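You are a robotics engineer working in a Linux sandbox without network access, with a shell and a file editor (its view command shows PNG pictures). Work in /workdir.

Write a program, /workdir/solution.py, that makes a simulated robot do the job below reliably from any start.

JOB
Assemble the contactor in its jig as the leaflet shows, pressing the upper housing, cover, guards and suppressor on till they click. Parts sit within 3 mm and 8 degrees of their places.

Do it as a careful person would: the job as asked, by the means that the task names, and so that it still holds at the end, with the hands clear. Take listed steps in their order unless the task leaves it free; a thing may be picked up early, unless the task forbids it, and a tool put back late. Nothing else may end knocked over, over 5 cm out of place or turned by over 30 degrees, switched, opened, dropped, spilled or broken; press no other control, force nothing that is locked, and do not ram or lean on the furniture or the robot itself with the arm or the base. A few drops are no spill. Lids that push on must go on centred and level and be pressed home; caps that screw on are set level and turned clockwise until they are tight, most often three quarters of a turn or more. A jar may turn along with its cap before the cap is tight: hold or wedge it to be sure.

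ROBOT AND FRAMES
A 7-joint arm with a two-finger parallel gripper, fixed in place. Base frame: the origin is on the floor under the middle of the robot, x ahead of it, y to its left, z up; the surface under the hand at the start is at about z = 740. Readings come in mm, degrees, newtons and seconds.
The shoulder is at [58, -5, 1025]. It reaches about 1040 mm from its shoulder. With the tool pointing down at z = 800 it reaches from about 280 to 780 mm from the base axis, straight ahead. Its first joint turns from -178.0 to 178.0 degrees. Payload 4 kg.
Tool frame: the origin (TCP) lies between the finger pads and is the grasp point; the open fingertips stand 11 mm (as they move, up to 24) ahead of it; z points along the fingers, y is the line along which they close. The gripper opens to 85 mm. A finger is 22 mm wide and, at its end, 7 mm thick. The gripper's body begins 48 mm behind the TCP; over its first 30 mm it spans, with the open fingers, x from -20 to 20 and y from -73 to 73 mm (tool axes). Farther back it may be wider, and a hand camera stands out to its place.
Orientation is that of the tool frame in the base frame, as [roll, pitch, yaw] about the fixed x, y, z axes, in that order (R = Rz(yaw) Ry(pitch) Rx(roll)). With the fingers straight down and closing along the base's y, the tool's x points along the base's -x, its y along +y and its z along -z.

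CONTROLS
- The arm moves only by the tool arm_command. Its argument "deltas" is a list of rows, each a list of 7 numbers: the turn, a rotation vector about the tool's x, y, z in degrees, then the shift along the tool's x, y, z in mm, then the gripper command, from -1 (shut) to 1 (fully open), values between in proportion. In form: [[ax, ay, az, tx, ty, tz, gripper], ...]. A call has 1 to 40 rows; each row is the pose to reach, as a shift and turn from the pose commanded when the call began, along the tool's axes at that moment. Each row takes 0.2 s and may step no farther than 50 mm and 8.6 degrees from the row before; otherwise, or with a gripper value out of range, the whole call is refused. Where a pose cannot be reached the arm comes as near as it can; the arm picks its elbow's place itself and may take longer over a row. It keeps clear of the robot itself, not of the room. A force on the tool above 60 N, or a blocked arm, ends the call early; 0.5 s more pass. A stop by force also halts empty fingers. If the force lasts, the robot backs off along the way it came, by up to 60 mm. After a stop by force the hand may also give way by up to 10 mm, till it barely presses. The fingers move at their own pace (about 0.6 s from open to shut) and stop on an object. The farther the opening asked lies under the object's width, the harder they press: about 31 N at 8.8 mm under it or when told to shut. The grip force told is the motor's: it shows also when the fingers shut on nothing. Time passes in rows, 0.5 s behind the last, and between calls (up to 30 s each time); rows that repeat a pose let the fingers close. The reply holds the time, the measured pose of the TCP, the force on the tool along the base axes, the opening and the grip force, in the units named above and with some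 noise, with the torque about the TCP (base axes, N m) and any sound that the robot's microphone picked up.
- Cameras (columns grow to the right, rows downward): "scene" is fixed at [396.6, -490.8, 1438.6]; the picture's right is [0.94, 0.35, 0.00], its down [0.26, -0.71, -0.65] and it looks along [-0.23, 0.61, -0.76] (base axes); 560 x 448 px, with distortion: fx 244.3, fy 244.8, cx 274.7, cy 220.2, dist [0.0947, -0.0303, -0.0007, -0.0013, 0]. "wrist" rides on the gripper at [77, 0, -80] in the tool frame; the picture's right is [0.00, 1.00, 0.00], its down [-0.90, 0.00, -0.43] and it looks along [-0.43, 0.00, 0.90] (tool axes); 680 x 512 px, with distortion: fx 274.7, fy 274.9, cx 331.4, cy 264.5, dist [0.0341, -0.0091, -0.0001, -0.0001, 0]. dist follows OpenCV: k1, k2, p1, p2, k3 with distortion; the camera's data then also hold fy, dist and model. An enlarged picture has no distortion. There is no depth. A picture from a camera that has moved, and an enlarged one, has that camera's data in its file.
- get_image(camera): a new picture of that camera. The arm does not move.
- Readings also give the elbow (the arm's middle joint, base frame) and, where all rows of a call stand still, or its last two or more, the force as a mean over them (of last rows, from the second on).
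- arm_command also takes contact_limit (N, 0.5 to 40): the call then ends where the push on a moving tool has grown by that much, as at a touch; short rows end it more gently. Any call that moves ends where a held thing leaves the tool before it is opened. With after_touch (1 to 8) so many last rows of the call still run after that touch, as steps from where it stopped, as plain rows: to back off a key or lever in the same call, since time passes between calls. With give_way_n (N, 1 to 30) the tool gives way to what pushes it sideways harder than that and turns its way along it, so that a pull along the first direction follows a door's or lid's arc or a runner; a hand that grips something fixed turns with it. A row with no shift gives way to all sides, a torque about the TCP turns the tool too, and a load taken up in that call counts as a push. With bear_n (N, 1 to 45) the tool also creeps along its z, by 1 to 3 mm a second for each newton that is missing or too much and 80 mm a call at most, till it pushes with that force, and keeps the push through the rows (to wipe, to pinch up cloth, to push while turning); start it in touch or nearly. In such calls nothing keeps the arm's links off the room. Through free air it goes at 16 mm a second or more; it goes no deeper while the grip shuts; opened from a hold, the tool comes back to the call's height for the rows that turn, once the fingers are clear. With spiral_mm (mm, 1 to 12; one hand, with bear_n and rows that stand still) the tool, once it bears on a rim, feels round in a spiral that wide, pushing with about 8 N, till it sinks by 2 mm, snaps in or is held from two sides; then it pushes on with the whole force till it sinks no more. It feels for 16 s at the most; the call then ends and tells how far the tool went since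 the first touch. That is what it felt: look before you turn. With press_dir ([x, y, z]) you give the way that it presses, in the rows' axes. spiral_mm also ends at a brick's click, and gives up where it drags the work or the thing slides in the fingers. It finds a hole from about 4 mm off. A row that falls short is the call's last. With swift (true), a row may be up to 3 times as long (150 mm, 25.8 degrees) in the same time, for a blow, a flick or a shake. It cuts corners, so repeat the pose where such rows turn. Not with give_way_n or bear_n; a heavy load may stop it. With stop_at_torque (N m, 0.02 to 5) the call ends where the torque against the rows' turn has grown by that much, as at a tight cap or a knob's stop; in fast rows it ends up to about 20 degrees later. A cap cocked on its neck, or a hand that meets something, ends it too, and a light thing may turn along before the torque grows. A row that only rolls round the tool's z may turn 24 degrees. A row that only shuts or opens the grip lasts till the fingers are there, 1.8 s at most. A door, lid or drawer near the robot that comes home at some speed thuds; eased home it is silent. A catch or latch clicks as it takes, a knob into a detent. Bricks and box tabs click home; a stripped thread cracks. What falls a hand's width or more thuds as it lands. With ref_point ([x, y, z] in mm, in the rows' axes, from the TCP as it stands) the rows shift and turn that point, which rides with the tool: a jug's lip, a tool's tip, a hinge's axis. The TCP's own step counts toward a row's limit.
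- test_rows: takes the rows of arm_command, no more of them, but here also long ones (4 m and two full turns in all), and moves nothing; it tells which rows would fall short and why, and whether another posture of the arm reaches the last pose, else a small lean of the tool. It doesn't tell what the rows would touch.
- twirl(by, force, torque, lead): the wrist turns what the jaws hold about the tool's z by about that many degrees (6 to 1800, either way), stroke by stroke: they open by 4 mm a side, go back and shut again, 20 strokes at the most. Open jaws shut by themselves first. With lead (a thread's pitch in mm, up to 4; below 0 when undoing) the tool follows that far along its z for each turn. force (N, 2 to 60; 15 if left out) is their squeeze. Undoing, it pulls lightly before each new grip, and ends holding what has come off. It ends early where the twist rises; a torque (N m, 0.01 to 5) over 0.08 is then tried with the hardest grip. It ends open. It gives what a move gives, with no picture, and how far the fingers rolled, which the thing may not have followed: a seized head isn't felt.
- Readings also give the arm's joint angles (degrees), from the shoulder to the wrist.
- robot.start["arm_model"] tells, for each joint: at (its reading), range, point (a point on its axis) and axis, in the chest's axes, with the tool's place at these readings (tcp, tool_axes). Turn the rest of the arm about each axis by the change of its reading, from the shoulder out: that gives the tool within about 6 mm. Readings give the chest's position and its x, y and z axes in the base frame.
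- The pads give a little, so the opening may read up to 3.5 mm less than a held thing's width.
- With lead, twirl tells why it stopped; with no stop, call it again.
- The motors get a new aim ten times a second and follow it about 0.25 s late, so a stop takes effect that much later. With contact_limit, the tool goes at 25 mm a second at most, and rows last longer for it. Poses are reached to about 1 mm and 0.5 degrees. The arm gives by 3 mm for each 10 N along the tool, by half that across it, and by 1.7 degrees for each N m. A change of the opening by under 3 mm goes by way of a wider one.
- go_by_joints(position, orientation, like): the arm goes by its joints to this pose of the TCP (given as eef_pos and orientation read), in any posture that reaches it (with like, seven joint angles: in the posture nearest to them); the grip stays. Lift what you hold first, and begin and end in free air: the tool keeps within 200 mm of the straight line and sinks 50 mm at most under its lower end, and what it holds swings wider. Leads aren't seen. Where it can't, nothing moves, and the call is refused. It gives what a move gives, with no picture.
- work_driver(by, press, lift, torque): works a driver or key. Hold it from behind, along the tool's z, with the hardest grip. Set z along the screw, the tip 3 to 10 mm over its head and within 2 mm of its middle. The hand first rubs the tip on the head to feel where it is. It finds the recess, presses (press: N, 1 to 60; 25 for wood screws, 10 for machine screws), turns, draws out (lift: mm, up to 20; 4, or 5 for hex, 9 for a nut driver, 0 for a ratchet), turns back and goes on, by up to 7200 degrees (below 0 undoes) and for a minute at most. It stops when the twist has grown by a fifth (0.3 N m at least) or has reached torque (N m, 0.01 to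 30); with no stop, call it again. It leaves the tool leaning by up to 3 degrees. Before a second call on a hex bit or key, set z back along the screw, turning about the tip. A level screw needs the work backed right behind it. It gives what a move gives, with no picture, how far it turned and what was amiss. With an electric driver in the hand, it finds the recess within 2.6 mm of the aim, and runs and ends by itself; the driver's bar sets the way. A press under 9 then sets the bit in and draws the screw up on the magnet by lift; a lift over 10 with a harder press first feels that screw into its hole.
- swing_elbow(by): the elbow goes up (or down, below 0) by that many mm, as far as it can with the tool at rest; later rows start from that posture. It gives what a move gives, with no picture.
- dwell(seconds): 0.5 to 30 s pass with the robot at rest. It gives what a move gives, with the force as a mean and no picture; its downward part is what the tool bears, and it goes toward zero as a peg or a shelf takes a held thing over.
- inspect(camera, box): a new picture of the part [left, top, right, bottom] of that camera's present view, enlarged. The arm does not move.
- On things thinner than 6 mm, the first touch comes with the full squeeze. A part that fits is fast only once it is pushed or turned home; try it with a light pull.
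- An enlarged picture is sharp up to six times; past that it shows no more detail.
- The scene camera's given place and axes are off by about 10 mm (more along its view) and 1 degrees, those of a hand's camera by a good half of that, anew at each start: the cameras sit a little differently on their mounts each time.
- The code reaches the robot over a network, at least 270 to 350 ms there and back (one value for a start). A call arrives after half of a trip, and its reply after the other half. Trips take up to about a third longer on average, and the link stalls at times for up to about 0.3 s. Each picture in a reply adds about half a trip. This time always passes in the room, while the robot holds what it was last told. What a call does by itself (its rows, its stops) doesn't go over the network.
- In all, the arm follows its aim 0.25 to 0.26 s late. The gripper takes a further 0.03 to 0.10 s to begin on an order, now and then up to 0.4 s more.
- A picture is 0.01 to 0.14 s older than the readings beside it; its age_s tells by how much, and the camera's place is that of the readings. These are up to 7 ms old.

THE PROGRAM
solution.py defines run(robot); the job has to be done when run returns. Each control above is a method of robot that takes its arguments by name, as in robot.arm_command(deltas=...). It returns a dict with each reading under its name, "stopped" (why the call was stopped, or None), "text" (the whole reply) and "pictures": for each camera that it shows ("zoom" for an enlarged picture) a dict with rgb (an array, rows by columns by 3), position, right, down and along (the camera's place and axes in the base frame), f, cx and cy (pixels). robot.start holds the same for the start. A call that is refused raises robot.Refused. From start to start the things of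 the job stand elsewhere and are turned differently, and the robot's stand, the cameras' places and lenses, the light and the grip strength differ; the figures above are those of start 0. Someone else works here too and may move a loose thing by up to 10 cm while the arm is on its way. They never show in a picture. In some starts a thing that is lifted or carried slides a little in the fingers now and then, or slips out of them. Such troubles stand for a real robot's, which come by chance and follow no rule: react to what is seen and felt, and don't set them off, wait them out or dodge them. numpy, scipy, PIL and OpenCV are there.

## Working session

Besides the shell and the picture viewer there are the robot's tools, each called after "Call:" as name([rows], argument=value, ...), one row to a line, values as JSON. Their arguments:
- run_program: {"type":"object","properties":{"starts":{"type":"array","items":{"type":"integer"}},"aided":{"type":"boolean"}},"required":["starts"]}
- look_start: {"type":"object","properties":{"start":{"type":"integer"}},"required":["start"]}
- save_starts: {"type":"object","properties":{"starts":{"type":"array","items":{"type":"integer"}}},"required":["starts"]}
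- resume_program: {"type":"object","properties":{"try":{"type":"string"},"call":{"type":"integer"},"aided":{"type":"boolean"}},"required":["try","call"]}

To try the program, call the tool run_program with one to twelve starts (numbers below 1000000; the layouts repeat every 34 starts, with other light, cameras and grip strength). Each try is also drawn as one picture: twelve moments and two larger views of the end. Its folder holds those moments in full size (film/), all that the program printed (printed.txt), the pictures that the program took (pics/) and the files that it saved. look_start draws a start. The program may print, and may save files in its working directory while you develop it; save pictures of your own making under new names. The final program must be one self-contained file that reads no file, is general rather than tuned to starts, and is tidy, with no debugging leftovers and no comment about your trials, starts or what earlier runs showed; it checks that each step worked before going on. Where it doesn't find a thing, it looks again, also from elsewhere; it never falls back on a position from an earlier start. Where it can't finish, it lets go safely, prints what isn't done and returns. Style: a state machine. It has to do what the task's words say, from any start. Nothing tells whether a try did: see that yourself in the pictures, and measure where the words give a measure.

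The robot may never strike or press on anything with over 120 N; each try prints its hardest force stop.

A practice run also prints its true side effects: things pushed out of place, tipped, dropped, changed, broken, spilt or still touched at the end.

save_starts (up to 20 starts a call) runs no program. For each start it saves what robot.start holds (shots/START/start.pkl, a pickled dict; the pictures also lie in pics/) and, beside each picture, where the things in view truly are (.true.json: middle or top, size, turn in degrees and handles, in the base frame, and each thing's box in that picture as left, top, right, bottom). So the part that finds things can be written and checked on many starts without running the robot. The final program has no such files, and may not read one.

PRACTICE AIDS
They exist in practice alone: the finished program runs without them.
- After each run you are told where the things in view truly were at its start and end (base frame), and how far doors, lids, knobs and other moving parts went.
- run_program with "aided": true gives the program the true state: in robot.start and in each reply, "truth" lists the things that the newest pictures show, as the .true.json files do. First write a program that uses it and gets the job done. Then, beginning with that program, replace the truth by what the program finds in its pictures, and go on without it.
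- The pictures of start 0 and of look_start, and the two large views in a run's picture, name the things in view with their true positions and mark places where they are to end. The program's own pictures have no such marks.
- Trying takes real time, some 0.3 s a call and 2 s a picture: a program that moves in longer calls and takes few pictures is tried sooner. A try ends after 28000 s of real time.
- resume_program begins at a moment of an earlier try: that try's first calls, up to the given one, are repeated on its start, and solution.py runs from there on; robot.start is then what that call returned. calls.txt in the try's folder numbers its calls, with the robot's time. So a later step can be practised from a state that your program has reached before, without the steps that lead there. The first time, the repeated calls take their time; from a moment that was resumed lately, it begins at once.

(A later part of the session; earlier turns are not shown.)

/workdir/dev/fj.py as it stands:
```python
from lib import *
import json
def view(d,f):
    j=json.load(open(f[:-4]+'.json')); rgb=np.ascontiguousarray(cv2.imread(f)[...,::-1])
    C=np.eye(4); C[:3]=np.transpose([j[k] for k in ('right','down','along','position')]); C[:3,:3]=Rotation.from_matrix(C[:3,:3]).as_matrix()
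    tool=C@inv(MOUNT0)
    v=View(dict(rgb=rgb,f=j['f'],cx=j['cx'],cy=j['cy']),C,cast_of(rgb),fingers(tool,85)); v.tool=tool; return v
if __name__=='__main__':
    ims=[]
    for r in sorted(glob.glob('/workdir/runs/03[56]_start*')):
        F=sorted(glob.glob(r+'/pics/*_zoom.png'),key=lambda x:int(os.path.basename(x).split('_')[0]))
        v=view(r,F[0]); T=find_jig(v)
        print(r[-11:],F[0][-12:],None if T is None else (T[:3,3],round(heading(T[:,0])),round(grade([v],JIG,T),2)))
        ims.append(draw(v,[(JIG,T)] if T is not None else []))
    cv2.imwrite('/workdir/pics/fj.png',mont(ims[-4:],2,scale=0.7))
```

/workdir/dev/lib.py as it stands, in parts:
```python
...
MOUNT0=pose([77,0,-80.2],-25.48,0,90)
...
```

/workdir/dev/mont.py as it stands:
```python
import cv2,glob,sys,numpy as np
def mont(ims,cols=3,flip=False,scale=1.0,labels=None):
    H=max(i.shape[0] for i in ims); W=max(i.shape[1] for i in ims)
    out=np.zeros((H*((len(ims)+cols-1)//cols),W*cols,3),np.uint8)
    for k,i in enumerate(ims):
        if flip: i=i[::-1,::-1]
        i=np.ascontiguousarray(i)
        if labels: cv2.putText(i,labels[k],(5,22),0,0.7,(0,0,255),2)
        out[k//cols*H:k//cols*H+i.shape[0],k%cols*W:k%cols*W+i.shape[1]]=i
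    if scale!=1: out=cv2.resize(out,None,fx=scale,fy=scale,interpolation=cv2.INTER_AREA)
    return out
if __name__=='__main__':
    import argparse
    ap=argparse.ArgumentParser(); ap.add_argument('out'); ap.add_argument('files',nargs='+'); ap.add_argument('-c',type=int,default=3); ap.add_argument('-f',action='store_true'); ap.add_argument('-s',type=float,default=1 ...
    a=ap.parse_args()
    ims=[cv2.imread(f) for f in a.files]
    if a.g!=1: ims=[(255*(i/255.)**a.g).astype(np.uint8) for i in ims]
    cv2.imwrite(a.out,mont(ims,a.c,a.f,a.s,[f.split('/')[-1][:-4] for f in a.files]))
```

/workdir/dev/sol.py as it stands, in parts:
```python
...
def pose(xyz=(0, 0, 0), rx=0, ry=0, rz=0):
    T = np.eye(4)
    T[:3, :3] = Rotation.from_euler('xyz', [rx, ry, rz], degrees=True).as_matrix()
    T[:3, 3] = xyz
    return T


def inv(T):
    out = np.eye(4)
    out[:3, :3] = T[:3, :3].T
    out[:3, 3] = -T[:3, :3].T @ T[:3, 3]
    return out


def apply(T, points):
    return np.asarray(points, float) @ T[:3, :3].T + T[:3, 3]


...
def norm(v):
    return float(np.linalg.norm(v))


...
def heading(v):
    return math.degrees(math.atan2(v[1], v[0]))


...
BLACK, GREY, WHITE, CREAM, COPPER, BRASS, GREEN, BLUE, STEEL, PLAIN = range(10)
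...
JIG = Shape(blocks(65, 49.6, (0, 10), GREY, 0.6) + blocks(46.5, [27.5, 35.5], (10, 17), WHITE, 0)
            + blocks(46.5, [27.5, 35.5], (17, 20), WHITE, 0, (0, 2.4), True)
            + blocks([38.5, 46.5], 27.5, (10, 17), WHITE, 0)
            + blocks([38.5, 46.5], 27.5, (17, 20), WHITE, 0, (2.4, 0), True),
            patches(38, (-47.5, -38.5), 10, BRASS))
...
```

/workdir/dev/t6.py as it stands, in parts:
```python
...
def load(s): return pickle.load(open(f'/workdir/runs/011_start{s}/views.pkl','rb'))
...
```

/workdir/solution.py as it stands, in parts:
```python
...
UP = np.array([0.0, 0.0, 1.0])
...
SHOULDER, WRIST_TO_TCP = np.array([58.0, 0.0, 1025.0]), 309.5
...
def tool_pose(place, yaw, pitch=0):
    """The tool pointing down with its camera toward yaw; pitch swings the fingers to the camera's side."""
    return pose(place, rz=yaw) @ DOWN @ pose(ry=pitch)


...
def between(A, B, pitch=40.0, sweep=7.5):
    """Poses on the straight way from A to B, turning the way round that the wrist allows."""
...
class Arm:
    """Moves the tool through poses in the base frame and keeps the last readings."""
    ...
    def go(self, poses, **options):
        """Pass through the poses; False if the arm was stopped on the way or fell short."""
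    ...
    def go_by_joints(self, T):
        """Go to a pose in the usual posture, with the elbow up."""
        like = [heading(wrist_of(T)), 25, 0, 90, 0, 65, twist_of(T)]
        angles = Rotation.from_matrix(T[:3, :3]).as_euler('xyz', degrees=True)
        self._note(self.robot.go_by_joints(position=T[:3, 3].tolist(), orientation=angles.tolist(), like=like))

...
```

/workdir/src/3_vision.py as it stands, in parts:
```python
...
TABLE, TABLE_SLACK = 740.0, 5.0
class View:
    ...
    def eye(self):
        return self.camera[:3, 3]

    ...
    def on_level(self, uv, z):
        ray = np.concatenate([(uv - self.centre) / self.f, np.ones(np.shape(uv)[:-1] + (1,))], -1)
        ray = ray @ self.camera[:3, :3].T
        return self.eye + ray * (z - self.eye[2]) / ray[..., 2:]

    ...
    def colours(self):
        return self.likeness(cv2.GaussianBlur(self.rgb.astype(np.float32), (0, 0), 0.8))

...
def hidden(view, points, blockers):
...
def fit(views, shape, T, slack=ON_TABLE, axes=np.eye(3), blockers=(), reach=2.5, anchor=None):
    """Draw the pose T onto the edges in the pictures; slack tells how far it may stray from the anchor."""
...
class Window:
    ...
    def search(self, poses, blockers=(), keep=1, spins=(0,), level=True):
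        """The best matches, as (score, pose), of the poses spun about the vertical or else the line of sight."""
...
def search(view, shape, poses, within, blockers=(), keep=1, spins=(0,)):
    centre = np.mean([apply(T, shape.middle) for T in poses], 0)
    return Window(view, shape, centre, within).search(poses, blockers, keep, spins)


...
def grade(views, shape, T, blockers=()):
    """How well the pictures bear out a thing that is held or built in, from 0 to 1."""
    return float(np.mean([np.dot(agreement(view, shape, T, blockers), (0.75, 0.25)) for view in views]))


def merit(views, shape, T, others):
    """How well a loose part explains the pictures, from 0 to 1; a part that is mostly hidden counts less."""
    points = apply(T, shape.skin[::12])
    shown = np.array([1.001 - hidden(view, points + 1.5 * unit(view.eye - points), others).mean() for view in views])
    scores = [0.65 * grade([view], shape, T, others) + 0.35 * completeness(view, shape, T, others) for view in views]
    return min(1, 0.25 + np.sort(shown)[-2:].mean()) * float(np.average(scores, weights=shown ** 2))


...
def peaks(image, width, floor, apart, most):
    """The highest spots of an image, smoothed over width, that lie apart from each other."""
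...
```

```bash
cd /workdir && cat src/1_head.py
```

```text
"""Assemble the CK-25 contactor in its jig, in the order of the leaflet.

Every part is known by a small model of blocks. The hand camera is calibrated on the jig, and
parts are found and measured by fitting the edges of their models to its pictures. A planner picks
grasps that are free both where a part lies and where it goes, and sets a part down in between if
it has to be righted or brought nearer. A state machine (class Job) takes each part from the
table to its seat and checks every step by sight and by touch.

Lengths are in mm, angles in degrees, forces in newtons. Poses are 4 x 4 matrices.
"""
import collections
import enum
import functools
import itertools
import math
from dataclasses import dataclass

import cv2
import numpy as np
from numpy.lib.stride_tricks import sliding_window_view
from scipy.optimize import least_squares
from scipy.spatial import ConvexHull, KDTree
from scipy.spatial.transform import Rotation


# ---------------------------------------------------------------- poses

def pose(xyz=(0, 0, 0), rx=0, ry=0, rz=0):
    T = np.eye(4)
    T[:3, :3] = Rotation.from_euler('xyz', [rx, ry, rz], degrees=True).as_matrix()
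    T[:3, 3] = xyz
    return T


def inv(T):
    out = np.eye(4)
    out[:3, :3] = T[:3, :3].T
    out[:3, 3] = -T[:3, :3].T @ T[:3, 3]
    return out


def apply(T, points):
    return np.asarray(points, float) @ T[:3, :3].T + T[:3, 3]


def shifted(T, by):
    out = T.copy()
    out[:3, 3] += by
    return out


def twisted(T, twist, about):
    """T shifted by twist[:3] and turned by the rotation vector twist[3:] (radians) about a point."""
    out = np.eye(4)
    out[:3, :3] = Rotation.from_rotvec(twist[3:]).as_matrix()
    out[:3, 3] = about + twist[:3] - out[:3, :3] @ about
    return out @ T


def turn_between(A, B):
    """The rotation vector, in the outer frame, that takes the axes of A to those of B."""
    return Rotation.from_matrix(B[:3, :3] @ A[:3, :3].T).as_rotvec(degrees=True)


def norm(v):
    return float(np.linalg.norm(v))


def unit(v):
    return v / np.maximum(np.linalg.norm(v, axis=-1, keepdims=True), 1e-9)


def wrap(angle):
    return (angle + 180) % 360 - 180


def heading(v):
    return math.degrees(math.atan2(v[1], v[0]))


UP = np.array([0.0, 0.0, 1.0])
```

```bash
cd /workdir/dev && export OMP_NUM_THREADS=1 OPENBLAS_NUM_THREADS=1 && cat > fj2.py <<'E'
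from lib import *
import json,re
def hit(j):
    p,a=np.array(j['position']),np.array(j['along']); return (p+a*(740-p[2])/a[2])[:2]
for d in sorted(glob.glob('/workdir/shots/*'),key=lambda x:int(x.split('/')[-1]))+sorted(glob.glob('/workdir/runs/03[56]_start*')):
    try: j=json.load(open(d+'/pics/000_scene.json')); w=json.load(open(d+'/pics/000_wrist.json'))
    except Exception as e:
        try:
            s=pickle.load(open(d+'/start.pkl','rb')); j=s['pictures']['scene']; w=s['pictures']['wrist']
        except Exception as e: print(d,e); continue
    lf=None
    for f in glob.glob(d+'/pics/*.true.json'):
        t=json.load(open(f)); t=t if isinstance(t,list) else t.get('things',t)
        for x in t:
            if isinstance(x,dict) and 'leaflet' in x.get('name',''): lf=(x.get('middle'),x.get('turn'))
    h=hit(j); print(d.split('/')[-1],'cam',np.round(j['position']),'hit',h.round(),'az',round(heading(h)),'hand',np.round(w['position']),lf)
E
python fj2.py; grep -n "def grade" -A16 ../src/3_vision.py; grep -n "def agreement" -A22 ../src/3_vision.py; grep -n "def in_sight" -A10 ../src/3_vision.py; grep -n "def merit" -A14 ../src/3_vision.py
```

```text
0 cam [ 397. -491. 1439.] hit [188.  75.] az 22 hand [ 323.  146. 1126.] None
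1 cam [ 219.  638. 1440.] hit [ 179. -219.] az -51 hand [ 240. -333. 1118.] None
2 cam [ 228.  491. 1281.] hit [714. -60.] az -5 hand [ 416. -229. 1133.] None
3 cam [  57. -490. 1280.] hit [434.  61.] az 8 hand [ 379.   63. 1119.] None
4 cam [ 401.  638. 1440.] hit [ 475. -201.] az -23 hand [ 348.  135. 1138.] None
5 cam [ 227.  640. 1282.] hit [667. -22.] az -2 hand [ 351.  -12. 1136.] None
6 cam [ 226. -490. 1440.] hit [704. 234.] az 18 hand [ 258.  314. 1142.] None
7 cam [ 230.  643. 1282.] hit [916. 172.] az 11 hand [ 398.   56. 1105.] None
8 cam [ 407.  640. 1282.] hit [884. -18.] az -1 hand [ 371. -176. 1126.] None
9 cam [  58.  493. 1439.] hit [562.  39.] az 4 hand [ 395. -269. 1168.] None
10 cam [ 229. -642. 1442.] hit [974.  64.] az 4 hand [ 370.  111. 1124.] None
11 cam [  60.  642. 1442.] hit [934. -49.] az -3 hand [ 359.  -48. 1139.] None
12 cam [ 230.  497. 1439.] hit [883. 332.] az 21 hand [ 441. -165. 1062.] None
13 cam [ 227.  491. 1280.] hit [623. -36.] az -3 hand [ 263. -308. 1131.] None
14 cam [ 224.  490. 1439.] hit [ 469. -180.] az -21 hand [ 321. -336. 1067.] None
15 cam [ 399.  488. 1280.] hit [ 327. -153.] az -25 hand [ 295. -271. 1108.] None
16 cam [ 224. -638. 1281.] hit [438.  87.] az 11 hand [ 378. -142. 1154.] None
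17 cam [ 224.  491. 1439.] hit [485. -73.] az -9 hand [ 388. -280. 1105.] None
18 cam [  56.  642. 1439.] hit [451. 118.] az 15 hand [ 396.   22. 1114.] None
19 cam [ 401.  639. 1440.] hit [449. -86.] az -11 hand [ 287. -252. 1110.] None
34 cam [ 406.  491. 1280.] hit [761. -29.] az -2 hand [ 348. -204. 1170.] None
35 cam [ 404.  636. 1285.] hit [ 786. -735.] az -43 hand [ 221. -351. 1124.] None
36 cam [ 227.  491. 1280.] hit [622. -31.] az -3 hand [ 446. -149. 1092.] None
37 cam [  60.  493. 1282.] hit [711.  45.] az 4 hand [ 385. -243. 1096.] None
035_start24 cam [ 398.  640. 1439.] hit [242.   6.] az 1 hand [ 297. -266. 1167.] None
035_start25 cam [ 229.  490. 1444.] hit [1177. -640.] az -29 hand [ 161. -366. 1110.] None
035_start26 cam [ 401. -488. 1281.] hit [449. 196.] az 24 hand [ 374.   91. 1171.] None
035_start27 cam [  57.  490. 1281.] hit [ 496. -143.] az -16 hand [ 342. -295. 1070.] None
035_start28 cam [  62. -493. 1443.] hit [1270.  225.] az 10 hand [ 407.  248. 1114.] None
036_start29 cam [ 408.  493. 1439.] hit [910.  45.] az 3 hand [ 385. -285. 1144.] None
036_start30 cam [ 408. -489. 1282.] hit [945. 272.] az 16 hand [ 244.  315. 1158.] None
036_start31 cam [  60.  495. 1440.] hit [705. 170.] az 14 hand [ 365. -128. 1164.] None
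036_start32 cam [ 398.  494. 1276.] hit [325. 283.] az 41 hand [ 236.  336. 1093.] None
036_start33 cam [ 225.  496. 1436.] hit [453. 304.] az 34 hand [ 427.  126. 1118.] None
329:def grade(views, shape, T, blockers=()):
330-    """How well the pictures bear out a thing that is held or built in, from 0 to 1."""
331-    return float(np.mean([np.dot(agreement(view, shape, T, blockers), (0.75, 0.25)) for view in views]))
332-
333-
334-def merit(views, shape, T, others):
335-    """How well a loose part explains the pictures, from 0 to 1; a part that is mostly hidden counts less."""
336-    points = apply(T, shape.skin[::12])
337-    shown = np.array([1.001 - hidden(view, points + 1.5 * unit(view.eye - points), others).mean() for view in views])
338-    scores = [0.65 * grade([view], shape, T, others) + 0.35 * completeness(view, shape, T, others) for view in views]
339-    return min(1, 0.25 + np.sort(shown)[-2:].mean()) * float(np.average(scores, weights=shown ** 2))
340-
341-
342-def best(things):
343-    return max(things, key=lambda thing: thing.score)
344-
345-
184:def agreement(view, shape, T, blockers=()):
185-    """How well the picture bears out the edges and the colours of a model, from 0 to 1 each."""
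186-    spread = max(0.35, 1.0 / view.scale(apply(T, shape.middle)))
187-    edges = Edges(view, shape, T, 3 * spread, blockers)
188-    if len(edges.point) < 10:
189-        return 0.0, 0.0
190-    edge = edges.nearest(np.zeros(len(edges.point)), spread)[1].sum() / edges.weight.sum()
191-    if shape.see_through:
192-        edge = min(1.0, 1.15 * edge)        # thin bright wire shows only part of its edges
193-    point, colour, weight = visible_spots(view, shape, T, blockers)
194-    if len(point) < 4:
195-        return edge, edge
196-    u, v = view.project(point).round().astype(int).T
197-    like = view.colours[colour, v, u] * weight
198-    shares = [(like[colour == c].sum(), weight[colour == c].sum()) for c in set(colour)]
199-    return edge, sum(a / b ** 0.5 for a, b in shares) / sum(b ** 0.5 for _, b in shares)
200-
201-
202-class Window:
203-    """A small copy of a picture round a point, as layers: edges in twelve directions, then the colours."""
204-
205-    def __init__(self, view, shape, centre, within, known=()):
206-        self.view, self.shape, self.centre = view, shape, centre
448:def in_sight(view, thing):
449-    return not hidden(view, apply(thing.pose, thing.kind.shape.corners.reshape(-1, 3)), ()).any()
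450-
451-
452-def find_jig(view):
453-    """The jig's pose in a wide picture, found from its yellow label; None if it is not there."""
454-    found, label = (0.4, None), (0, 43, 0)
455-    for uv in peaks(view.colours[BRASS], 12, 0.1, 30, 12):
456-        place = np.r_[view.on_level(uv, TABLE + 10)[:2], TABLE]
457-        if norm(place[:2]) < 900:
458-            poses = [pose(place, rz=yaw) @ pose(label) for yaw in range(0, 360, 6)]
334:def merit(views, shape, T, others):
335-    """How well a loose part explains the pictures, from 0 to 1; a part that is mostly hidden counts less."""
336-    points = apply(T, shape.skin[::12])
337-    shown = np.array([1.001 - hidden(view, points + 1.5 * unit(view.eye - points), others).mean() for view in views])
338-    scores = [0.65 * grade([view], shape, T, others) + 0.35 * completeness(view, shape, T, others) for view in views]
339-    return min(1, 0.25 + np.sort(shown)[-2:].mean()) * float(np.average(scores, weights=shown ** 2))
340-
341-
342-def best(things):
343-    return max(things, key=lambda thing: thing.score)
344-
345-
346-def polish(views, kind, T, slack, others, judge=merit, axes=np.eye(3), stride=2.0):
347-    """Fit the pose T to the pictures, starting also from either side of it, for as long as that does better."""
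348-    def fitted(start):
```

View /workdir/runs/036_start33/pics/000_scene.png

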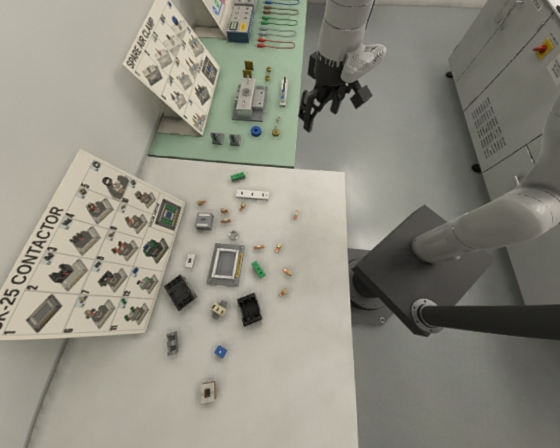

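```bash
cd /workdir/dev && export OMP_NUM_THREADS=1 OPENBLAS_NUM_THREADS=1 && cat > fj3.py <<'E'
from fj import *
def cands(view):
    out=[]; label=(0,43,0)
    for uv in peaks(view.colours[BRASS], 12, 0.1, 30, 12):
        place = np.r_[view.on_level(uv, TABLE + 10)[:2], TABLE]
        if norm(place[:2]) < 900:
            poses = [pose(place, rz=yaw) @ pose(label) for yaw in range(0, 360, 6)]
            T = fit([view], JIG, search(view, JIG, poses, 30)[0][1], (30, 30, 10, 0.3, 0.3, 30), reach=5)
            out.append((round(grade([view], JIG, T),2), round(merit([view],JIG,T,[]),2), round(1-hidden(view,apply(T,JIG.skin[::12]),()).mean(),2)))
    return sorted(out)[::-1][:4]
for r in sorted(glob.glob('/workdir/runs/03[56]_start*')):
    F=sorted(glob.glob(r+'/pics/*_zoom.png'),key=lambda x:int(os.path.basename(x).split('_')[0]))
    print(r[-11:],[tuple(map(float,c)) for c in cands(view(r,F[0]))])
    cam=np.array(json.load(open(r+'/pics/000_scene.json'))['position']); best_=1e9
    for f in F:
        j=json.load(open(f[:-4]+'.json')); C=np.eye(4); C[:3]=np.transpose([j[k] for k in ('right','down','along','position')]); tool=C@inv(MOUNT0)
        best_=min(best_,np.linalg.norm(apply(tool,[(0,0,-z) for z in range(0,311,10)])-cam,axis=1).min())
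    print('    cam',cam.round(),'nearest tool axis',round(best_))
E
python fj3.py; sed -n '100,302p' ../runs/036_start33/calls.txt | awk '{print $4}' | sort | uniq -c; grep -n "def hidden" -A22 ../src/3_vision.py; cat wrap.py; cat s.sh
```

```text
035_start24 [(0.7, 0.68, 1.0), (0.7, 0.68, 1.0), (0.38, 0.45, 1.0), (0.34, 0.41, 1.0)]
    cam [ 398.  640. 1439.] nearest tool axis 312
035_start25 [(0.62, 0.67, 1.0), (0.61, 0.67, 1.0), (0.38, 0.46, 0.9), (0.31, 0.39, 1.0)]
    cam [ 229.  490. 1444.] nearest tool axis 508
035_start26 [(0.62, 0.63, 1.0), (0.61, 0.63, 1.0), (0.4, 0.46, 1.0), (0.33, 0.41, 1.0)]
    cam [ 401. -488. 1281.] nearest tool axis 301
035_start27 [(0.63, 0.66, 1.0), (0.63, 0.66, 1.0), (0.32, 0.38, 0.68), (0.3, 0.4, 1.0)]
    cam [  57.  490. 1281.] nearest tool axis 340
035_start28 [(0.72, 0.73, 1.0), (0.72, 0.73, 1.0), (0.47, 0.55, 1.0), (0.35, 0.41, 1.0)]
    cam [  62. -493. 1443.] nearest tool axis 605
036_start29 [(0.73, 0.71, 1.0), (0.73, 0.71, 1.0), (0.37, 0.43, 1.0), (0.29, 0.38, 1.0)]
    cam [ 408.  493. 1439.] nearest tool axis 278
036_start30 [(0.61, 0.64, 1.0), (0.61, 0.64, 1.0), (0.56, 0.61, 1.0), (0.39, 0.46, 1.0)]
    cam [ 408. -489. 1282.] nearest tool axis 294
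036_start31 [(0.68, 0.69, 1.0), (0.68, 0.69, 1.0), (0.43, 0.5, 1.0), (0.42, 0.5, 1.0)]
    cam [  60.  495. 1440.] nearest tool axis 365
036_start32 [(0.69, 0.69, 1.0), (0.69, 0.69, 1.0), (0.44, 0.49, 1.0), (0.4, 0.48, 1.0)]
    cam [ 398.  494. 1276.] nearest tool axis 87
036_start33 [(0.42, 0.12, 0.04), (0.23, 0.32, 0.69), (0.23, 0.14, 0.12), (0.22, 0.39, 1.0)]
    cam [ 225.  496. 1436.] nearest tool axis 202
     66 arm_command
     64 dwell
      8 go_by_joints
     65 inspect
75:def hidden(view, points, blockers):
76-    out = ~view.shows(points)
77-    rays = unit(points - view.eye)
78-    for shape, T in view.hand + list(blockers):
79-        centre = apply(T, shape.middle) - view.eye
80-        near = ~out & (centre @ centre - np.square(rays @ centre) < (shape.radius + 1) ** 2)
81-        if near.any():
82-            back = inv(T)
83-            out[near] = shape.hides(apply(back, points[near]), apply(back, view.eye), 0.1)
84-    return out
85-
86-
87-def visible_edges(view, shape, T, blockers=(), every=1):
88-    """Points on the edges in sight: place, direction, direction across (as seen) and weight."""
89-    eye = apply(inv(T), view.eye)
90-    point, along, a, b, bevel, wire = (v[::every] for v in (shape.edge, shape.along, shape.face_a,
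91-                                                            shape.face_b, shape.bevel, shape.wire))
92-    sight = unit(eye - point)
93-    across = np.cross(sight, along)
94-    foreshortening = np.linalg.norm(across, axis=1)
95-    across = unit(across)
96-    facing_a, facing_b = (sight * a).sum(1), (sight * b).sum(1)
97-    outline = facing_a * facing_b < 0


# ================= development wrapper =================
import pickle as _pk, time as _time, base64 as _b64, traceback as _tb
np.set_printoptions(precision=2, suppress=True, linewidth=200)
_LOG = open('log.txt', 'w'); _T0 = _time.time(); _J = None
def log(*a):
    print(*a, file=_LOG, flush=True)
def pstr(T):
    return '%s r%s' % (T[:3, 3], Rotation.from_matrix(T[:3, :3]).as_euler('xyz', degrees=True).round(1))
def jstr(T):
    return pstr(inv(_J.bench.jig) @ T) if _J and _J.bench else pstr(T)
class _Rob:
    def __init__(s, r): s.r = r; s.start = r.start; s.Refused = r.Refused; s.n = CALL0; s.truth = None; s.pic = 0
    def __getattr__(s, name):
        def f(**kw):
            s.n += 1
            rep = getattr(s.r, name)(**kw)
            if name == 'inspect':
                s.truth = rep.get('truth'); s.pic = s.n; log('   %d inspect' % s.n, kw['box'])
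            elif name != 'dwell' or 'heard' in rep['text']:
                T = pose(rep['eef_pos'], *rep['orientation'])
                extra = [l for l in rep['text'].split('\n') if l.split(':')[0] not in ('clock','eef_pos','orientation','wrist_force','wrist_torque','gripper_width','grip_force','joint angles','elbow','chest position','chest axes','mean force',"joints allow a turn about the tool's z of") and not l.startswith('truth')]
                h = ''
                if _J and _J.held is not None and _J.plan.final:
                    d = inv(_J.bench.seat()) @ T @ _J.held; h = 'part ' + pstr(d)
                log('   %d t%.0f %s%d' % (s.n, rep['clock'], name[:3], len(kw.get('deltas', []))), {k: v for k, v in kw.items() if k in ('contact_limit', 'bear_n', 'spiral_mm')} or '',
                    h or jstr(T), 'F', rep.get('mean force', rep['wrist_force']), 'w', rep['gripper_width'], 'g%.0f' % rep['grip_force'], ' | '.join(extra)[:150])
            return rep
        return f
def _draw(view, items, tag):
    im = np.ascontiguousarray((255 * (view.rgb[..., ::-1] / 255.) ** 0.7).astype(np.uint8))
    for sh, T, bl, col in items:
        p, a, c, w = visible_edges(view, sh, T, bl)
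        for (u, v), ww in zip(view.project(p), w):
            cv2.circle(im, (int(round(u * 16)), int(round(v * 16))), 16, col if ww > .31 else (255, 120, 0), -1, cv2.LINE_AA, 4)
    cv2.imwrite('o%04d_%s.jpg' % (getattr(view, 'n', 0), tag), im)
def _truth(kind, T):
    tr = _R.truth
    if not tr: return ''
    tr = tr['things'] if isinstance(tr, dict) else tr
    m = apply(T, kind.shape.middle)
    c = [(norm(np.array(q['centre']) - m), q) for q in tr if kind.name.split()[0] in q['name'] and 'centre' in q]
    if not c: return 'truth none'
    d, q = min(c, key=lambda x: x[0])
    return 'truth-est %s yaw %.1f tilt %s' % ((np.array(q['centre']) - m).round(1), wrap(2 * (q['yaw'] - heading(T[:, 0]))) / 2, q['tilt'])
def _hook(owner, name):
    def deco(f):
        orig = getattr(owner, name) if owner else globals()[name]
        g = lambda *a, **k: f(orig, *a, **k)
        setattr(owner, name, g) if owner else globals().__setitem__(name, g)
    return deco
_VIEWS = {}; _LAST = [None]
@_hook(Eye, 'picture')
def _(orig, s, box):
    v = orig(s, box); v.n = _R.pic; _LAST[0] = v
    _VIEWS[v.n] = dict(f=v.f, cx=v.centre[0], cy=v.centre[1], camera=v.camera, tool=s.arm.tool, width=s.arm.width, cast=s.cast, truth=_R.truth, state=_J.state.name, held=_J.held,
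                       seated=[(t.kind.name, t.pose) for t in _J.bench.seated] if _J.bench else None, jig=_J.bench and _J.bench.jig, thing=_J.thing and (_J.thing.kind.name, _J.thing.pose))
    _pk.dump(_VIEWS, open('views.pkl', 'wb'))
    return v
@_hook(None, 'calibrate')
def _(orig, shots, mount, jig):
    r = orig(shots, mount, jig); log('calibrated', r and (pstr(r[0]), pstr(r[1]), '%.2f' % r[2]), 'from', pstr(jig)); return r
@_hook(Bench, 'read')
def _(orig, s, views):
    t = _time.time(); orig(s, views)
    log('read %.0fs' % (_time.time() - t), 'leaflet', jstr(s.fixtures[-1][1]))
    for k in KINDS.values():
        if s.needed(k): log('  ', k.name, s.needed(k), ' '.join('%.2f[%d,%d r%d]' % (t.score, *t.middle[:2], k.rest_of(t.pose)[0]) for t in s.sighted if t.kind is k))
    for v in views: _draw(v, [(*t.body, (), (0, 0, 255) if t.score > CLEAR else (0, 255, 255)) for t in s.loose()] + [(*b, (), (0, 255, 0)) for b in s.fixtures], 'survey')
@_hook(Job, 'measure')
def _(orig, s):
    t0 = s.thing; r = orig(s); t = s.thing
    if t: log('relocated', t.kind.name, '%.2f' % t.score, pstr(t.pose), 'moved', t.middle - t0.middle, _truth(t.kind, t.pose)); _draw(_LAST[0], [(*t.body, (), (0, 0, 255))], 'measure')
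    return r
@_hook(Bench, 'identify')
def _(orig, s, views, place, within):
    t0 = _time.time(); t = orig(s, views, place, within)
    log('studied', t.kind.name, '%.2f' % t.score, 'rest %d tilt %.0f' % t.kind.rest_of(t.pose), t.middle, 'at', place, '%.0f' % within, _truth(t.kind, t.pose), '%.0fs' % (_time.time() - t0))
    _pk.dump(dict(ns=[v.n for v in views], place=place, within=within, jig=s.jig, leaflet=s.fixtures[-1][1], seated=_things(s.seated), sighted=_things(s.sighted), found=_things([t])), open('study%04d.pkl' % views[0].n, 'wb'))
    for v in views: _draw(v, [(*t.body, s.fixed(), (0, 0, 255))], 'study')
    return t
@_hook(Job, 'see_held')
def _(orig, s, view):
    h0 = s.held; r = orig(s, view); sh = s.thing.kind.shape; T = s.arm.tool @ s.held
    log('held', tuple(map(bool, r)), 'slid', apply(s.held, sh.middle) - apply(h0, sh.middle), turn_between(h0, s.held), 'grade %.2f (was %.2f)' % (grade([view], sh, T), grade([view], sh, s.arm.tool @ h0)), _truth(s.thing.kind, T))
    view.items = [(sh, T, (), (0, 0, 255))]; _draw(view, view.items, 'held'); return r
@_hook(Bench, 'measure_host')
def _(orig, s, view, blockers):
    a = s.seat(); orig(s, view, blockers); log('host moved', pstr(inv(a) @ s.seat()), 'seat', jstr(s.seat()))
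    _draw(view, view.items + [(*s.host(), blockers + [b for b in s.fixed() if b[1] is not s.host()[1]], (0, 255, 0))], 'held')
@_hook(Planner, 'dragging')
def _(orig, s, thing):
    r = orig(s, thing); log('dragging', r and (jstr(r[0]), r[1])); return r
def _desc(p):
    T = p.grasp.tool
    return 'close %s w%.0f ahead %s cam %s tip %s open %.0f final %s gap %.1f cost %.1f' % ('xyz'[np.abs(T[:3, 1]).argmax()], p.grasp.width, T[:3, 2], T[:3, 0].round(), apply(T, (0, 0, fingertip(p.grasp.width))), p.opening, p.final, p.gap, p.cost)
def _things(ts): return [(t.kind.name, t.pose, t.score) for t in ts]
@_hook(Job, 'run')
def _(orig, s):
    s.state = State.FIND_JIG
    if RESUME:
        c = _pk.loads(_b64.b64decode(RESUME)); s.bench = Bench(c['jig']); s.bench.fixtures[-1] = (LEAFLET, c['leaflet'])
        s.bench.seated, s.bench.sighted = ([Thing(KINDS[n], T, sc) for n, T, sc in c[k]] for k in ('seated', 'sighted'))
        s.eye.mount, s.eye.cast, s.surveys, s.state, s.last_place = c['mount'], c['cast'], 1, State.CHOOSE, c['jig'][:3, 3]
    ck = {}
    while s.state is not State.DONE:
        if s.state is State.CHOOSE:
            b = s.bench
            ck[_R.n] = dict(jig=b.jig, leaflet=b.fixtures[-1][1], seated=_things(b.seated), sighted=_things(b.sighted), mount=s.eye.mount, cast=s.eye.cast, lens={k: (v if k != 'rgb' else v.shape) for k, v in s.eye.lens.items()}, step=len(b.seated))
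            _pk.dump(ck, open('ck.pkl', 'wb'))
            if len(b.seated) >= STOP: break
        log('== %s step %s %s (%.0fs)' % (s.state.name, s.bench and len(s.bench.seated), s.bench.step.kind.name if s.bench and len(s.bench.seated) < len(STEPS) else '', _time.time() - _T0))
        if s.state is State.PICK: log('plan', _desc(s.plan))
        n = s.bench and len(s.bench.seated); was = s.state
        seat = s.bench.seat() if was in (State.CHECK, State.STUDY) else None
        s.state = s.advance(s.state)
        if _time.time() - _T0 > LIMIT or max(s.tries['pick'], s.tries['search'], s.tries['stop'], s.tries['look'] / 3) > TRIES: log('dev stop'); break
        if seat is not None and len(s.bench.seated) > n:
            t = s.bench.seated[-1]; log('seated', t.kind.name, '%.2f' % t.score, 'off', pstr(inv(seat) @ t.pose), 'in jig', jstr(t.pose), _truth(t.kind, t.pose))
def run(robot):
    global _J, _R
    _R = _Rob(robot)
    if RESUME:
        c = _pk.loads(_b64.b64decode(RESUME)); lens = dict(c['lens']); lens['rgb'] = np.zeros(lens['rgb'], np.uint8)
        _R.start = dict(robot.start, pictures={'wrist': lens})
        if 'eef_pos' not in _R.start: _R.start = dict(_R.dwell(seconds=0.5), pictures={'wrist': lens})
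    _J = Job(_R)
    try: _J.run()
    except Exception: log(_tb.format_exc()); print(_tb.format_exc()[-600:])
    print('dev: %d seated, %d calls, %.0fs' % (len(_J.bench.seated) if _J.bench else -1, _R.n, _time.time() - _T0))
#!/bin/bash
python /workdir/dev/summ.py "$@" | sed 's/\[[^]]*S\.[0-9]*\]//g; s/ h-\?0\.[0-9]//g; s/mm from jig,[0-9]* high//g; s/ in row [0-9]*: the held thing left[^)]*/left/g; s/RECOVER/R/g; s/PUT_DOWN/PD/g; s/ r0\/0//g; s/ in row 2: it sank[^)]*/sank/g; s/H\.[0-9][0-9] //g'
```

Call:
save_starts(starts=[67,101,135,169,203,237,271,305,339,373,66,100,134,168,62,96])

```text
shots/67: start.pkl, pics/000_scene.true.json, pics/000_wrist.true.json
shots/101: start.pkl, pics/000_scene.true.json, pics/000_wrist.true.json
shots/135: start.pkl, pics/000_scene.true.json, pics/000_wrist.true.json
shots/169: start.pkl, pics/000_scene.true.json, pics/000_wrist.true.json
shots/203: start.pkl, pics/000_scene.true.json, pics/000_wrist.true.json
shots/237: start.pkl, pics/000_scene.true.json, pics/000_wrist.true.json
shots/271: start.pkl, pics/000_scene.true.json, pics/000_wrist.true.json
shots/305: start.pkl, pics/000_scene.true.json, pics/000_wrist.true.json
shots/339: start.pkl, pics/000_scene.true.json, pics/000_wrist.true.json
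shots/373: start.pkl, pics/000_scene.true.json, pics/000_wrist.true.json
shots/66: start.pkl, pics/000_scene.true.json, pics/000_wrist.true.json
shots/100: start.pkl, pics/000_scene.true.json, pics/000_wrist.true.json
shots/134: start.pkl, pics/000_scene.true.json, pics/000_wrist.true.json
shots/168: start.pkl, pics/000_scene.true.json, pics/000_wrist.true.json
shots/62: start.pkl, pics/000_scene.true.json, pics/000_wrist.true.json
shots/96: start.pkl, pics/000_scene.true.json, pics/000_wrist.true.json
```

```bash
cd /workdir/dev && export OMP_NUM_THREADS=1 OPENBLAS_NUM_THREADS=1 && python - <<'E'
from lib import *
ims=[];L=[67,101,135,169,203,237,271,305,339,373,66,100,134,168,62,96]
for n in L:
    s=pickle.load(open(f'/workdir/shots/{n}/start.pkl','rb')); print(n,n%34,'cam',np.round(s['pictures']['scene']['position']),'hand',s['eef_pos'],s['orientation'],s['joint angles'])
    ims.append(s['pictures']['scene']['rgb'][...,::-1])
cv2.imwrite('/workdir/pics/l33.png',mont(ims[:12],4,scale=0.65,labels=list(map(str,L))))
E
```

```text
67 33 cam [ 399.  502. 1435.] hand [165.1, 429.3, 1001.9] [-180.0, 0.0, 180.0] [74.1, 20.5, -2.7, 89.7, 1.0, 69.9, 103.0]
101 33 cam [  56.  644. 1438.] hand [215.5, 363.9, 1039.3] [-180.0, 0.0, -180.0] [66.6, 12.8, 0.0, 93.1, 0.0, 74.1, 113.3]
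135 33 cam [  55.  496. 1436.] hand [335.8, 313.9, 988.4] [-180.0, 0.0, -180.0] [48.4, 18.1, -0.1, 95.8, 0.0, 66.2, 131.5]
169 33 cam [ 217.  647. 1436.] hand [-61.4, 371.0, 1049.1] [180.0, 0.0, 180.0] [79.7, 15.1, -36.6, 91.6, 9.2, 76.3, 62.5]
203 33 cam [  60.  650. 1278.] hand [286.0, 360.1, 1035.1] [-180.0, 0.0, -180.0] [57.0, 16.9, -0.9, 88.4, 0.3, 74.7, 122.0]
237 33 cam [  59.  646. 1279.] hand [313.3, 336.5, 1080.5] [180.0, 0.0, 180.0] [51.4, 15.1, -1.9, 82.4, 0.5, 82.5, 126.7]
271 33 cam [  57.  646. 1438.] hand [453.6, 169.0, 1053.3] [179.9, 0.1, 180.0] [-8.7, 22.9, -47.2, 84.2, 16.8, 80.2, 140.9]
305 33 cam [ 397. -638. 1441.] hand [136.3, 439.4, 1063.0] [180.0, 0.0, -180.0] [77.0, 18.9, -4.4, 80.4, 1.4, 80.8, 98.7]
339 33 cam [ 229. -489. 1446.] hand [428.8, 165.9, 1046.8] [180.0, 0.0, -180.0] [-2.3, 17.0, -35.3, 89.6, 10.0, 76.6, 145.8]
373 33 cam [  59.  499. 1437.] hand [414.6, 198.5, 1033.5] [180.0, 0.0, 180.0] [1.0, 18.4, -38.0, 91.0, 11.6, 74.6, 139.3]
66 32 cam [ 224. -639. 1440.] hand [306.1, 407.5, 999.9] [-180.0, 0.0, -179.9] [58.0, 24.9, -1.0, 83.1, 0.4, 72.0, 121.0]
100 32 cam [ 224. -637. 1443.] hand [241.2, 350.6, 1007.6] [-180.0, 0.0, -179.9] [61.7, 14.1, -0.9, 97.5, 0.2, 68.4, 117.3]
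134 32 cam [ 230.  642. 1282.] hand [493.5, -119.5, 1055.9] [180.0, 0.0, -179.9] [10.6, 21.6, 39.0, 81.8, -13.5, 81.2, -151.5]
168 32 cam [ 227.  639. 1282.] hand [456.1, -295.4, 1001.3] [180.0, 0.0, 180.0] [-21.9, 28.0, 24.1, 79.8, -11.5, 74.6, -133.4]
62 28 cam [ 405.  493. 1278.] hand [434.6, 150.6, 1078.0] [-180.0, 0.0, -180.0] [-20.8, 23.3, -63.2, 84.6, 20.7, 84.8, 137.7]
96 28 cam [ 407. -640. 1281.] hand [481.6, 251.9, 1006.2] [180.0, 0.0, -180.0] [17.5, 28.4, -21.5, 78.6, 10.4, 74.9, 140.7]
```

View /workdir/pics/l33.png

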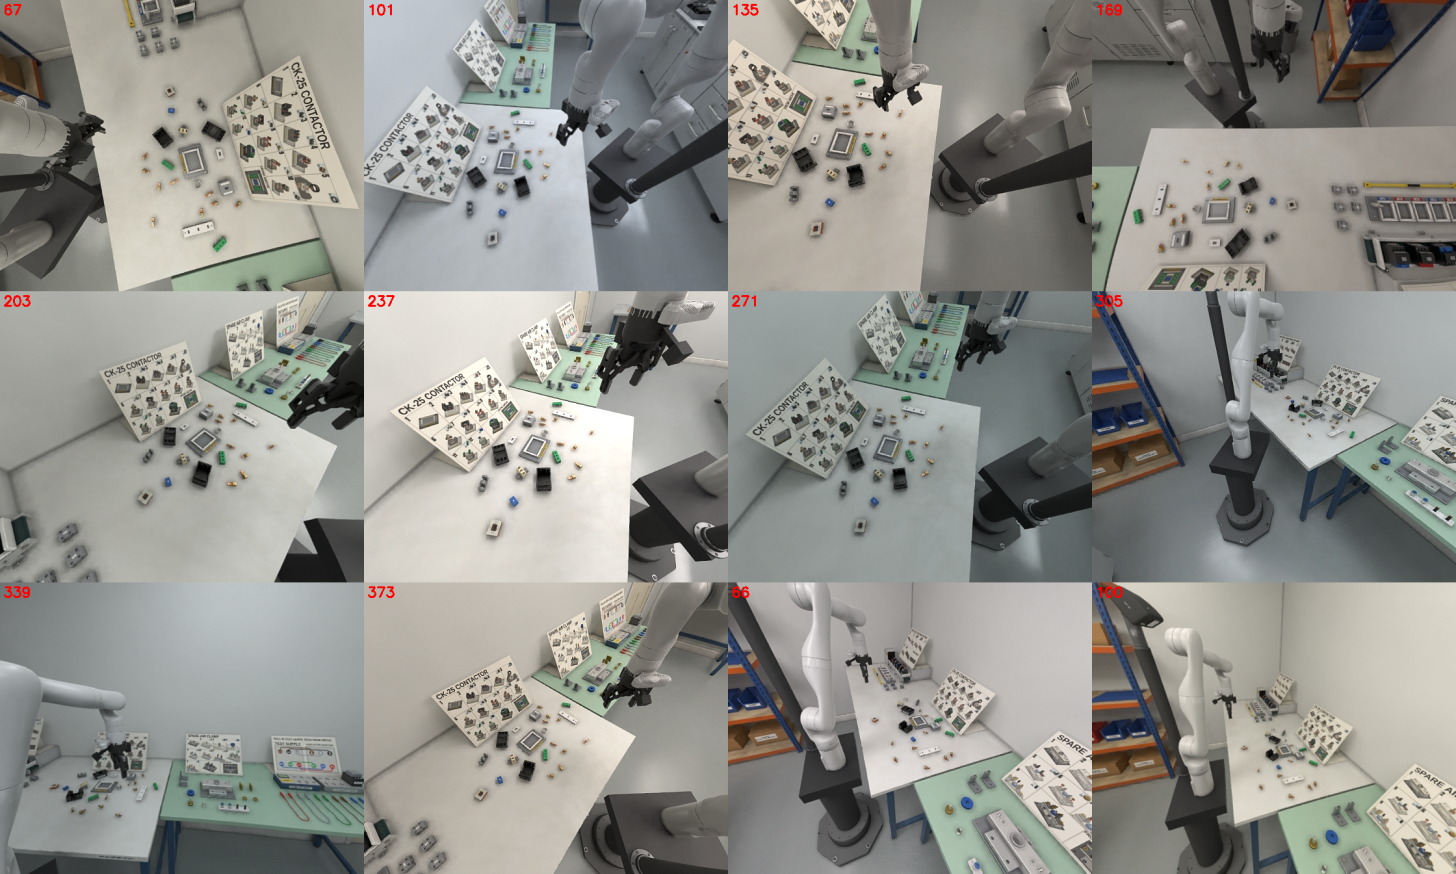

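```bash
cd /workdir && export OMP_NUM_THREADS=1 OPENBLAS_NUM_THREADS=1 && cat dev/ed.py && cat > dev/probe_az.py <<'E'
def run(robot):
    arm=Arm(robot)
    arm.go_by_joints(pose(rz=40)@tool_pose((520,0,1030),0))
    for r,z in ((500,1000),(330,1000),(650,950)):
        for az in (70,85,92,100,108,116,70):
            T=tool_pose(SHOULDER*(1,1,0)+pose(rz=az)[:3,0]*r+z*UP,45)
            ok=arm.go(between(arm.tool,T,30)); rep=robot.dwell(seconds=0.5)
            print(r,z,az,ok,np.round(np.array(rep['eef_pos'])-T[:3,3]),rep['joint angles'],rep['elbow'],arm.stopped)
E
cat src/[1-9]_*.py dev/probe_az.py > solution.py
```

```text
def sub(p,*pairs):
    p='/workdir/'+p; s=open(p).read()
    for a,b in zip(pairs[::2],pairs[1::2]):
        assert a in s,(p,a)
        s=s.replace(a,b)
    open(p,'w').write(s)
def cut(p,start,end,new):
    p='/workdir/'+p; s=open(p).read(); a=s.index(start); b=s.index(end,a+1) if end else len(s)
    open(p,'w').write(s[:a]+new+s[b:])
```

Call:
run_program(starts=[305], aided=true)

```text
start 305: the program ran to its end; ended at 78 s after 43 calls; force stops 0; side effects: none; picture: runs/038_start305/film.png
truly, at the start (base frame, mm): lower housing middle [281.0, 563.0, 763.0], turned -20.0 degrees; magnet core middle [352.0, 776.0, 755.0], turned 156.0 degrees; copper coil middle [197.0, 759.0, 751.0], turned -121.0 degrees; return spring middle [505.0, 469.0, 747.0], turned -73.0 degrees; contact carrier middle [339.0, 633.0, 757.0], turned 111.0 degrees; brass terminal middle [252.0, 457.0, 748.0], turned -94.0 degrees; brass terminal middle [573.0, 382.0, 748.0], turned -62.0 degrees; brass terminal middle [601.0, 437.0, 748.0], turned 48.0 degrees; brass terminal middle [290.0, 405.0, 748.0], turned -162.0 degrees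; brass terminal middle [371.0, 379.0, 748.0], turned -64.0 degrees; brass terminal middle [684.0, 484.0, 748.0], turned 76.0 degrees; contact bridge middle [566.0, 459.0, 751.0], turned -122.0 degrees; contact bridge middle [414.0, 426.0, 751.0], turned -122.0 degrees; upper housing middle [453.0, 695.0, 758.0], turned 0.0 degrees; arc cover middle [609.0, 517.0, 755.0], turned -133.0 degrees; finger guard middle [357.0, 473.0, 749.0], turned -94.0 degrees
truly, at the end (base frame, mm): lower housing middle [281.0, 563.0, 763.0], turned -20.0 degrees; magnet core middle [352.0, 776.0, 755.0], turned 156.0 degrees; copper coil middle [197.0, 759.0, 751.0], turned -121.0 degrees; return spring middle [505.0, 469.0, 747.0], turned -73.0 degrees; contact carrier middle [339.0, 633.0, 757.0], turned 111.0 degrees; brass terminal middle [252.0, 457.0, 748.0], turned -94.0 degrees; brass terminal middle [290.0, 405.0, 748.0], turned -162.0 degrees; brass terminal middle [371.0, 379.0, 748.0], turned -64.0 degrees; contact bridge middle [566.0, 459.0, 751.0], turned -122.0 degrees; contact bridge middle [414.0, 426.0, 751.0], turned -122.0 degrees; contact bridge middle [423.0, 250.0, 751.0], turned -58.0 degrees; upper housing middle [453.0, 695.0, 758.0], turned 0.0 degrees; arc cover middle [609.0, 517.0, 755.0], turned -133.0 degrees; finger guard middle [357.0, 473.0, 749.0], turned -94.0 degrees; finger guard middle [689.0, 317.0, 749.0], turned 163.0 degrees; surge suppressor middle [248.0, 687.0, 750.0], turned 22.0 degrees
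500 1000 70 True [-1. -1.  0.] [67.4, 28.0, -4.6, 78.2, 2.3, 74.0, -27.2] [141.2, 183.0, 1398.0] None
500 1000 85 True [-0.  0. -2.] [80.9, 28.3, -6.9, 78.1, 3.4, 73.6, -42.7] [94.9, 197.6, 1397.4] None
500 1000 92 True [ 3. -1.  2.] [87.0, 28.2, -7.9, 77.8, 3.9, 74.1, -49.8] [77.6, 198.2, 1396.6] None
500 1000 100 True [ 0.  0. -1.] [94.5, 28.6, -9.0, 77.8, 4.3, 73.9, -58.8] [51.4, 198.4, 1393.5] None
500 1000 108 True [-0.  0.  0.] [96.9, 29.5, -18.4, 77.3, 9.2, 74.6, -70.3] [41.3, 207.7, 1392.4] None
500 1000 116 True [0. 1. 0.] [96.9, 32.1, -32.7, 76.6, 17.1, 76.1, -84.6] [38.9, 221.3, 1382.0] None
500 1000 70 True [-0. -2. -0.] [52.3, 30.9, -29.7, 77.8, 15.1, 75.3, -37.6] [197.7, 165.6, 1385.8] None
330 1000 70 True [ 1. -1. -3.] [41.2, 8.5, -32.8, 108.4, 5.3, 64.8, -30.8] [107.0, 34.4, 1440.7] None
330 1000 85 True [-1.  2.  1.] [51.8, 9.0, -37.9, 107.6, 5.7, 65.3, -46.6] [105.6, 45.6, 1441.9] None
330 1000 92 True [ 1. -0.  0.] [56.9, 8.9, -39.9, 108.1, 6.5, 65.0, -54.7] [96.0, 48.5, 1439.1] None
330 1000 100 True [ 0. -1. -0.] [63.4, 9.8, -42.4, 107.7, 7.3, 65.6, -63.5] [95.7, 57.2, 1439.3] None
330 1000 108 True [-1.  1.  0.] [66.6, 10.5, -47.6, 107.6, 8.1, 65.3, -72.2] [95.6, 64.3, 1437.2] None
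330 1000 116 True [1. 1. 2.] [58.5, 18.4, -72.5, 107.2, 19.0, 68.2, -92.5] [134.3, 103.9, 1423.9] None
330 1000 70 True [-0. -2. -1.] [9.6, 23.6, -81.2, 108.0, 24.9, 70.3, -53.9] [221.5, 17.4, 1413.2] None
650 950 70 True [ 0.  3. -0.] [57.1, 60.9, -53.0, 37.5, 44.3, 94.0, -41.2] [266.3, 300.8, 1235.6] None
650 950 85 True [-1. -2. -1.] [70.8, 60.0, -54.0, 40.9, 44.8, 92.3, -57.8] [186.4, 337.9, 1241.9] None
650 950 92 True [1. 1. 0.] [78.4, 60.2, -52.3, 38.6, 43.2, 93.0, -63.0] [138.9, 353.7, 1235.5] None
650 950 100 True [ 0. -1.  0.] [86.5, 60.3, -53.0, 39.0, 44.0, 93.3, -71.7] [88.7, 360.7, 1238.8] None
650 950 108 True [-1.  2. -0.] [95.3, 60.3, -50.9, 37.7, 42.5, 93.4, -78.7] [36.2, 362.5, 1236.7] None
650 950 116 True [ 0. -1.  0.] [102.1, 59.6, -51.8, 40.0, 42.5, 92.0, -87.5] [-8.2, 352.4, 1242.9] None
650 950 70 True [-1. -2.  2.] [56.2, 60.4, -54.4, 39.4, 45.1, 93.8, -42.2] [269.2, 299.0, 1239.7] None
```

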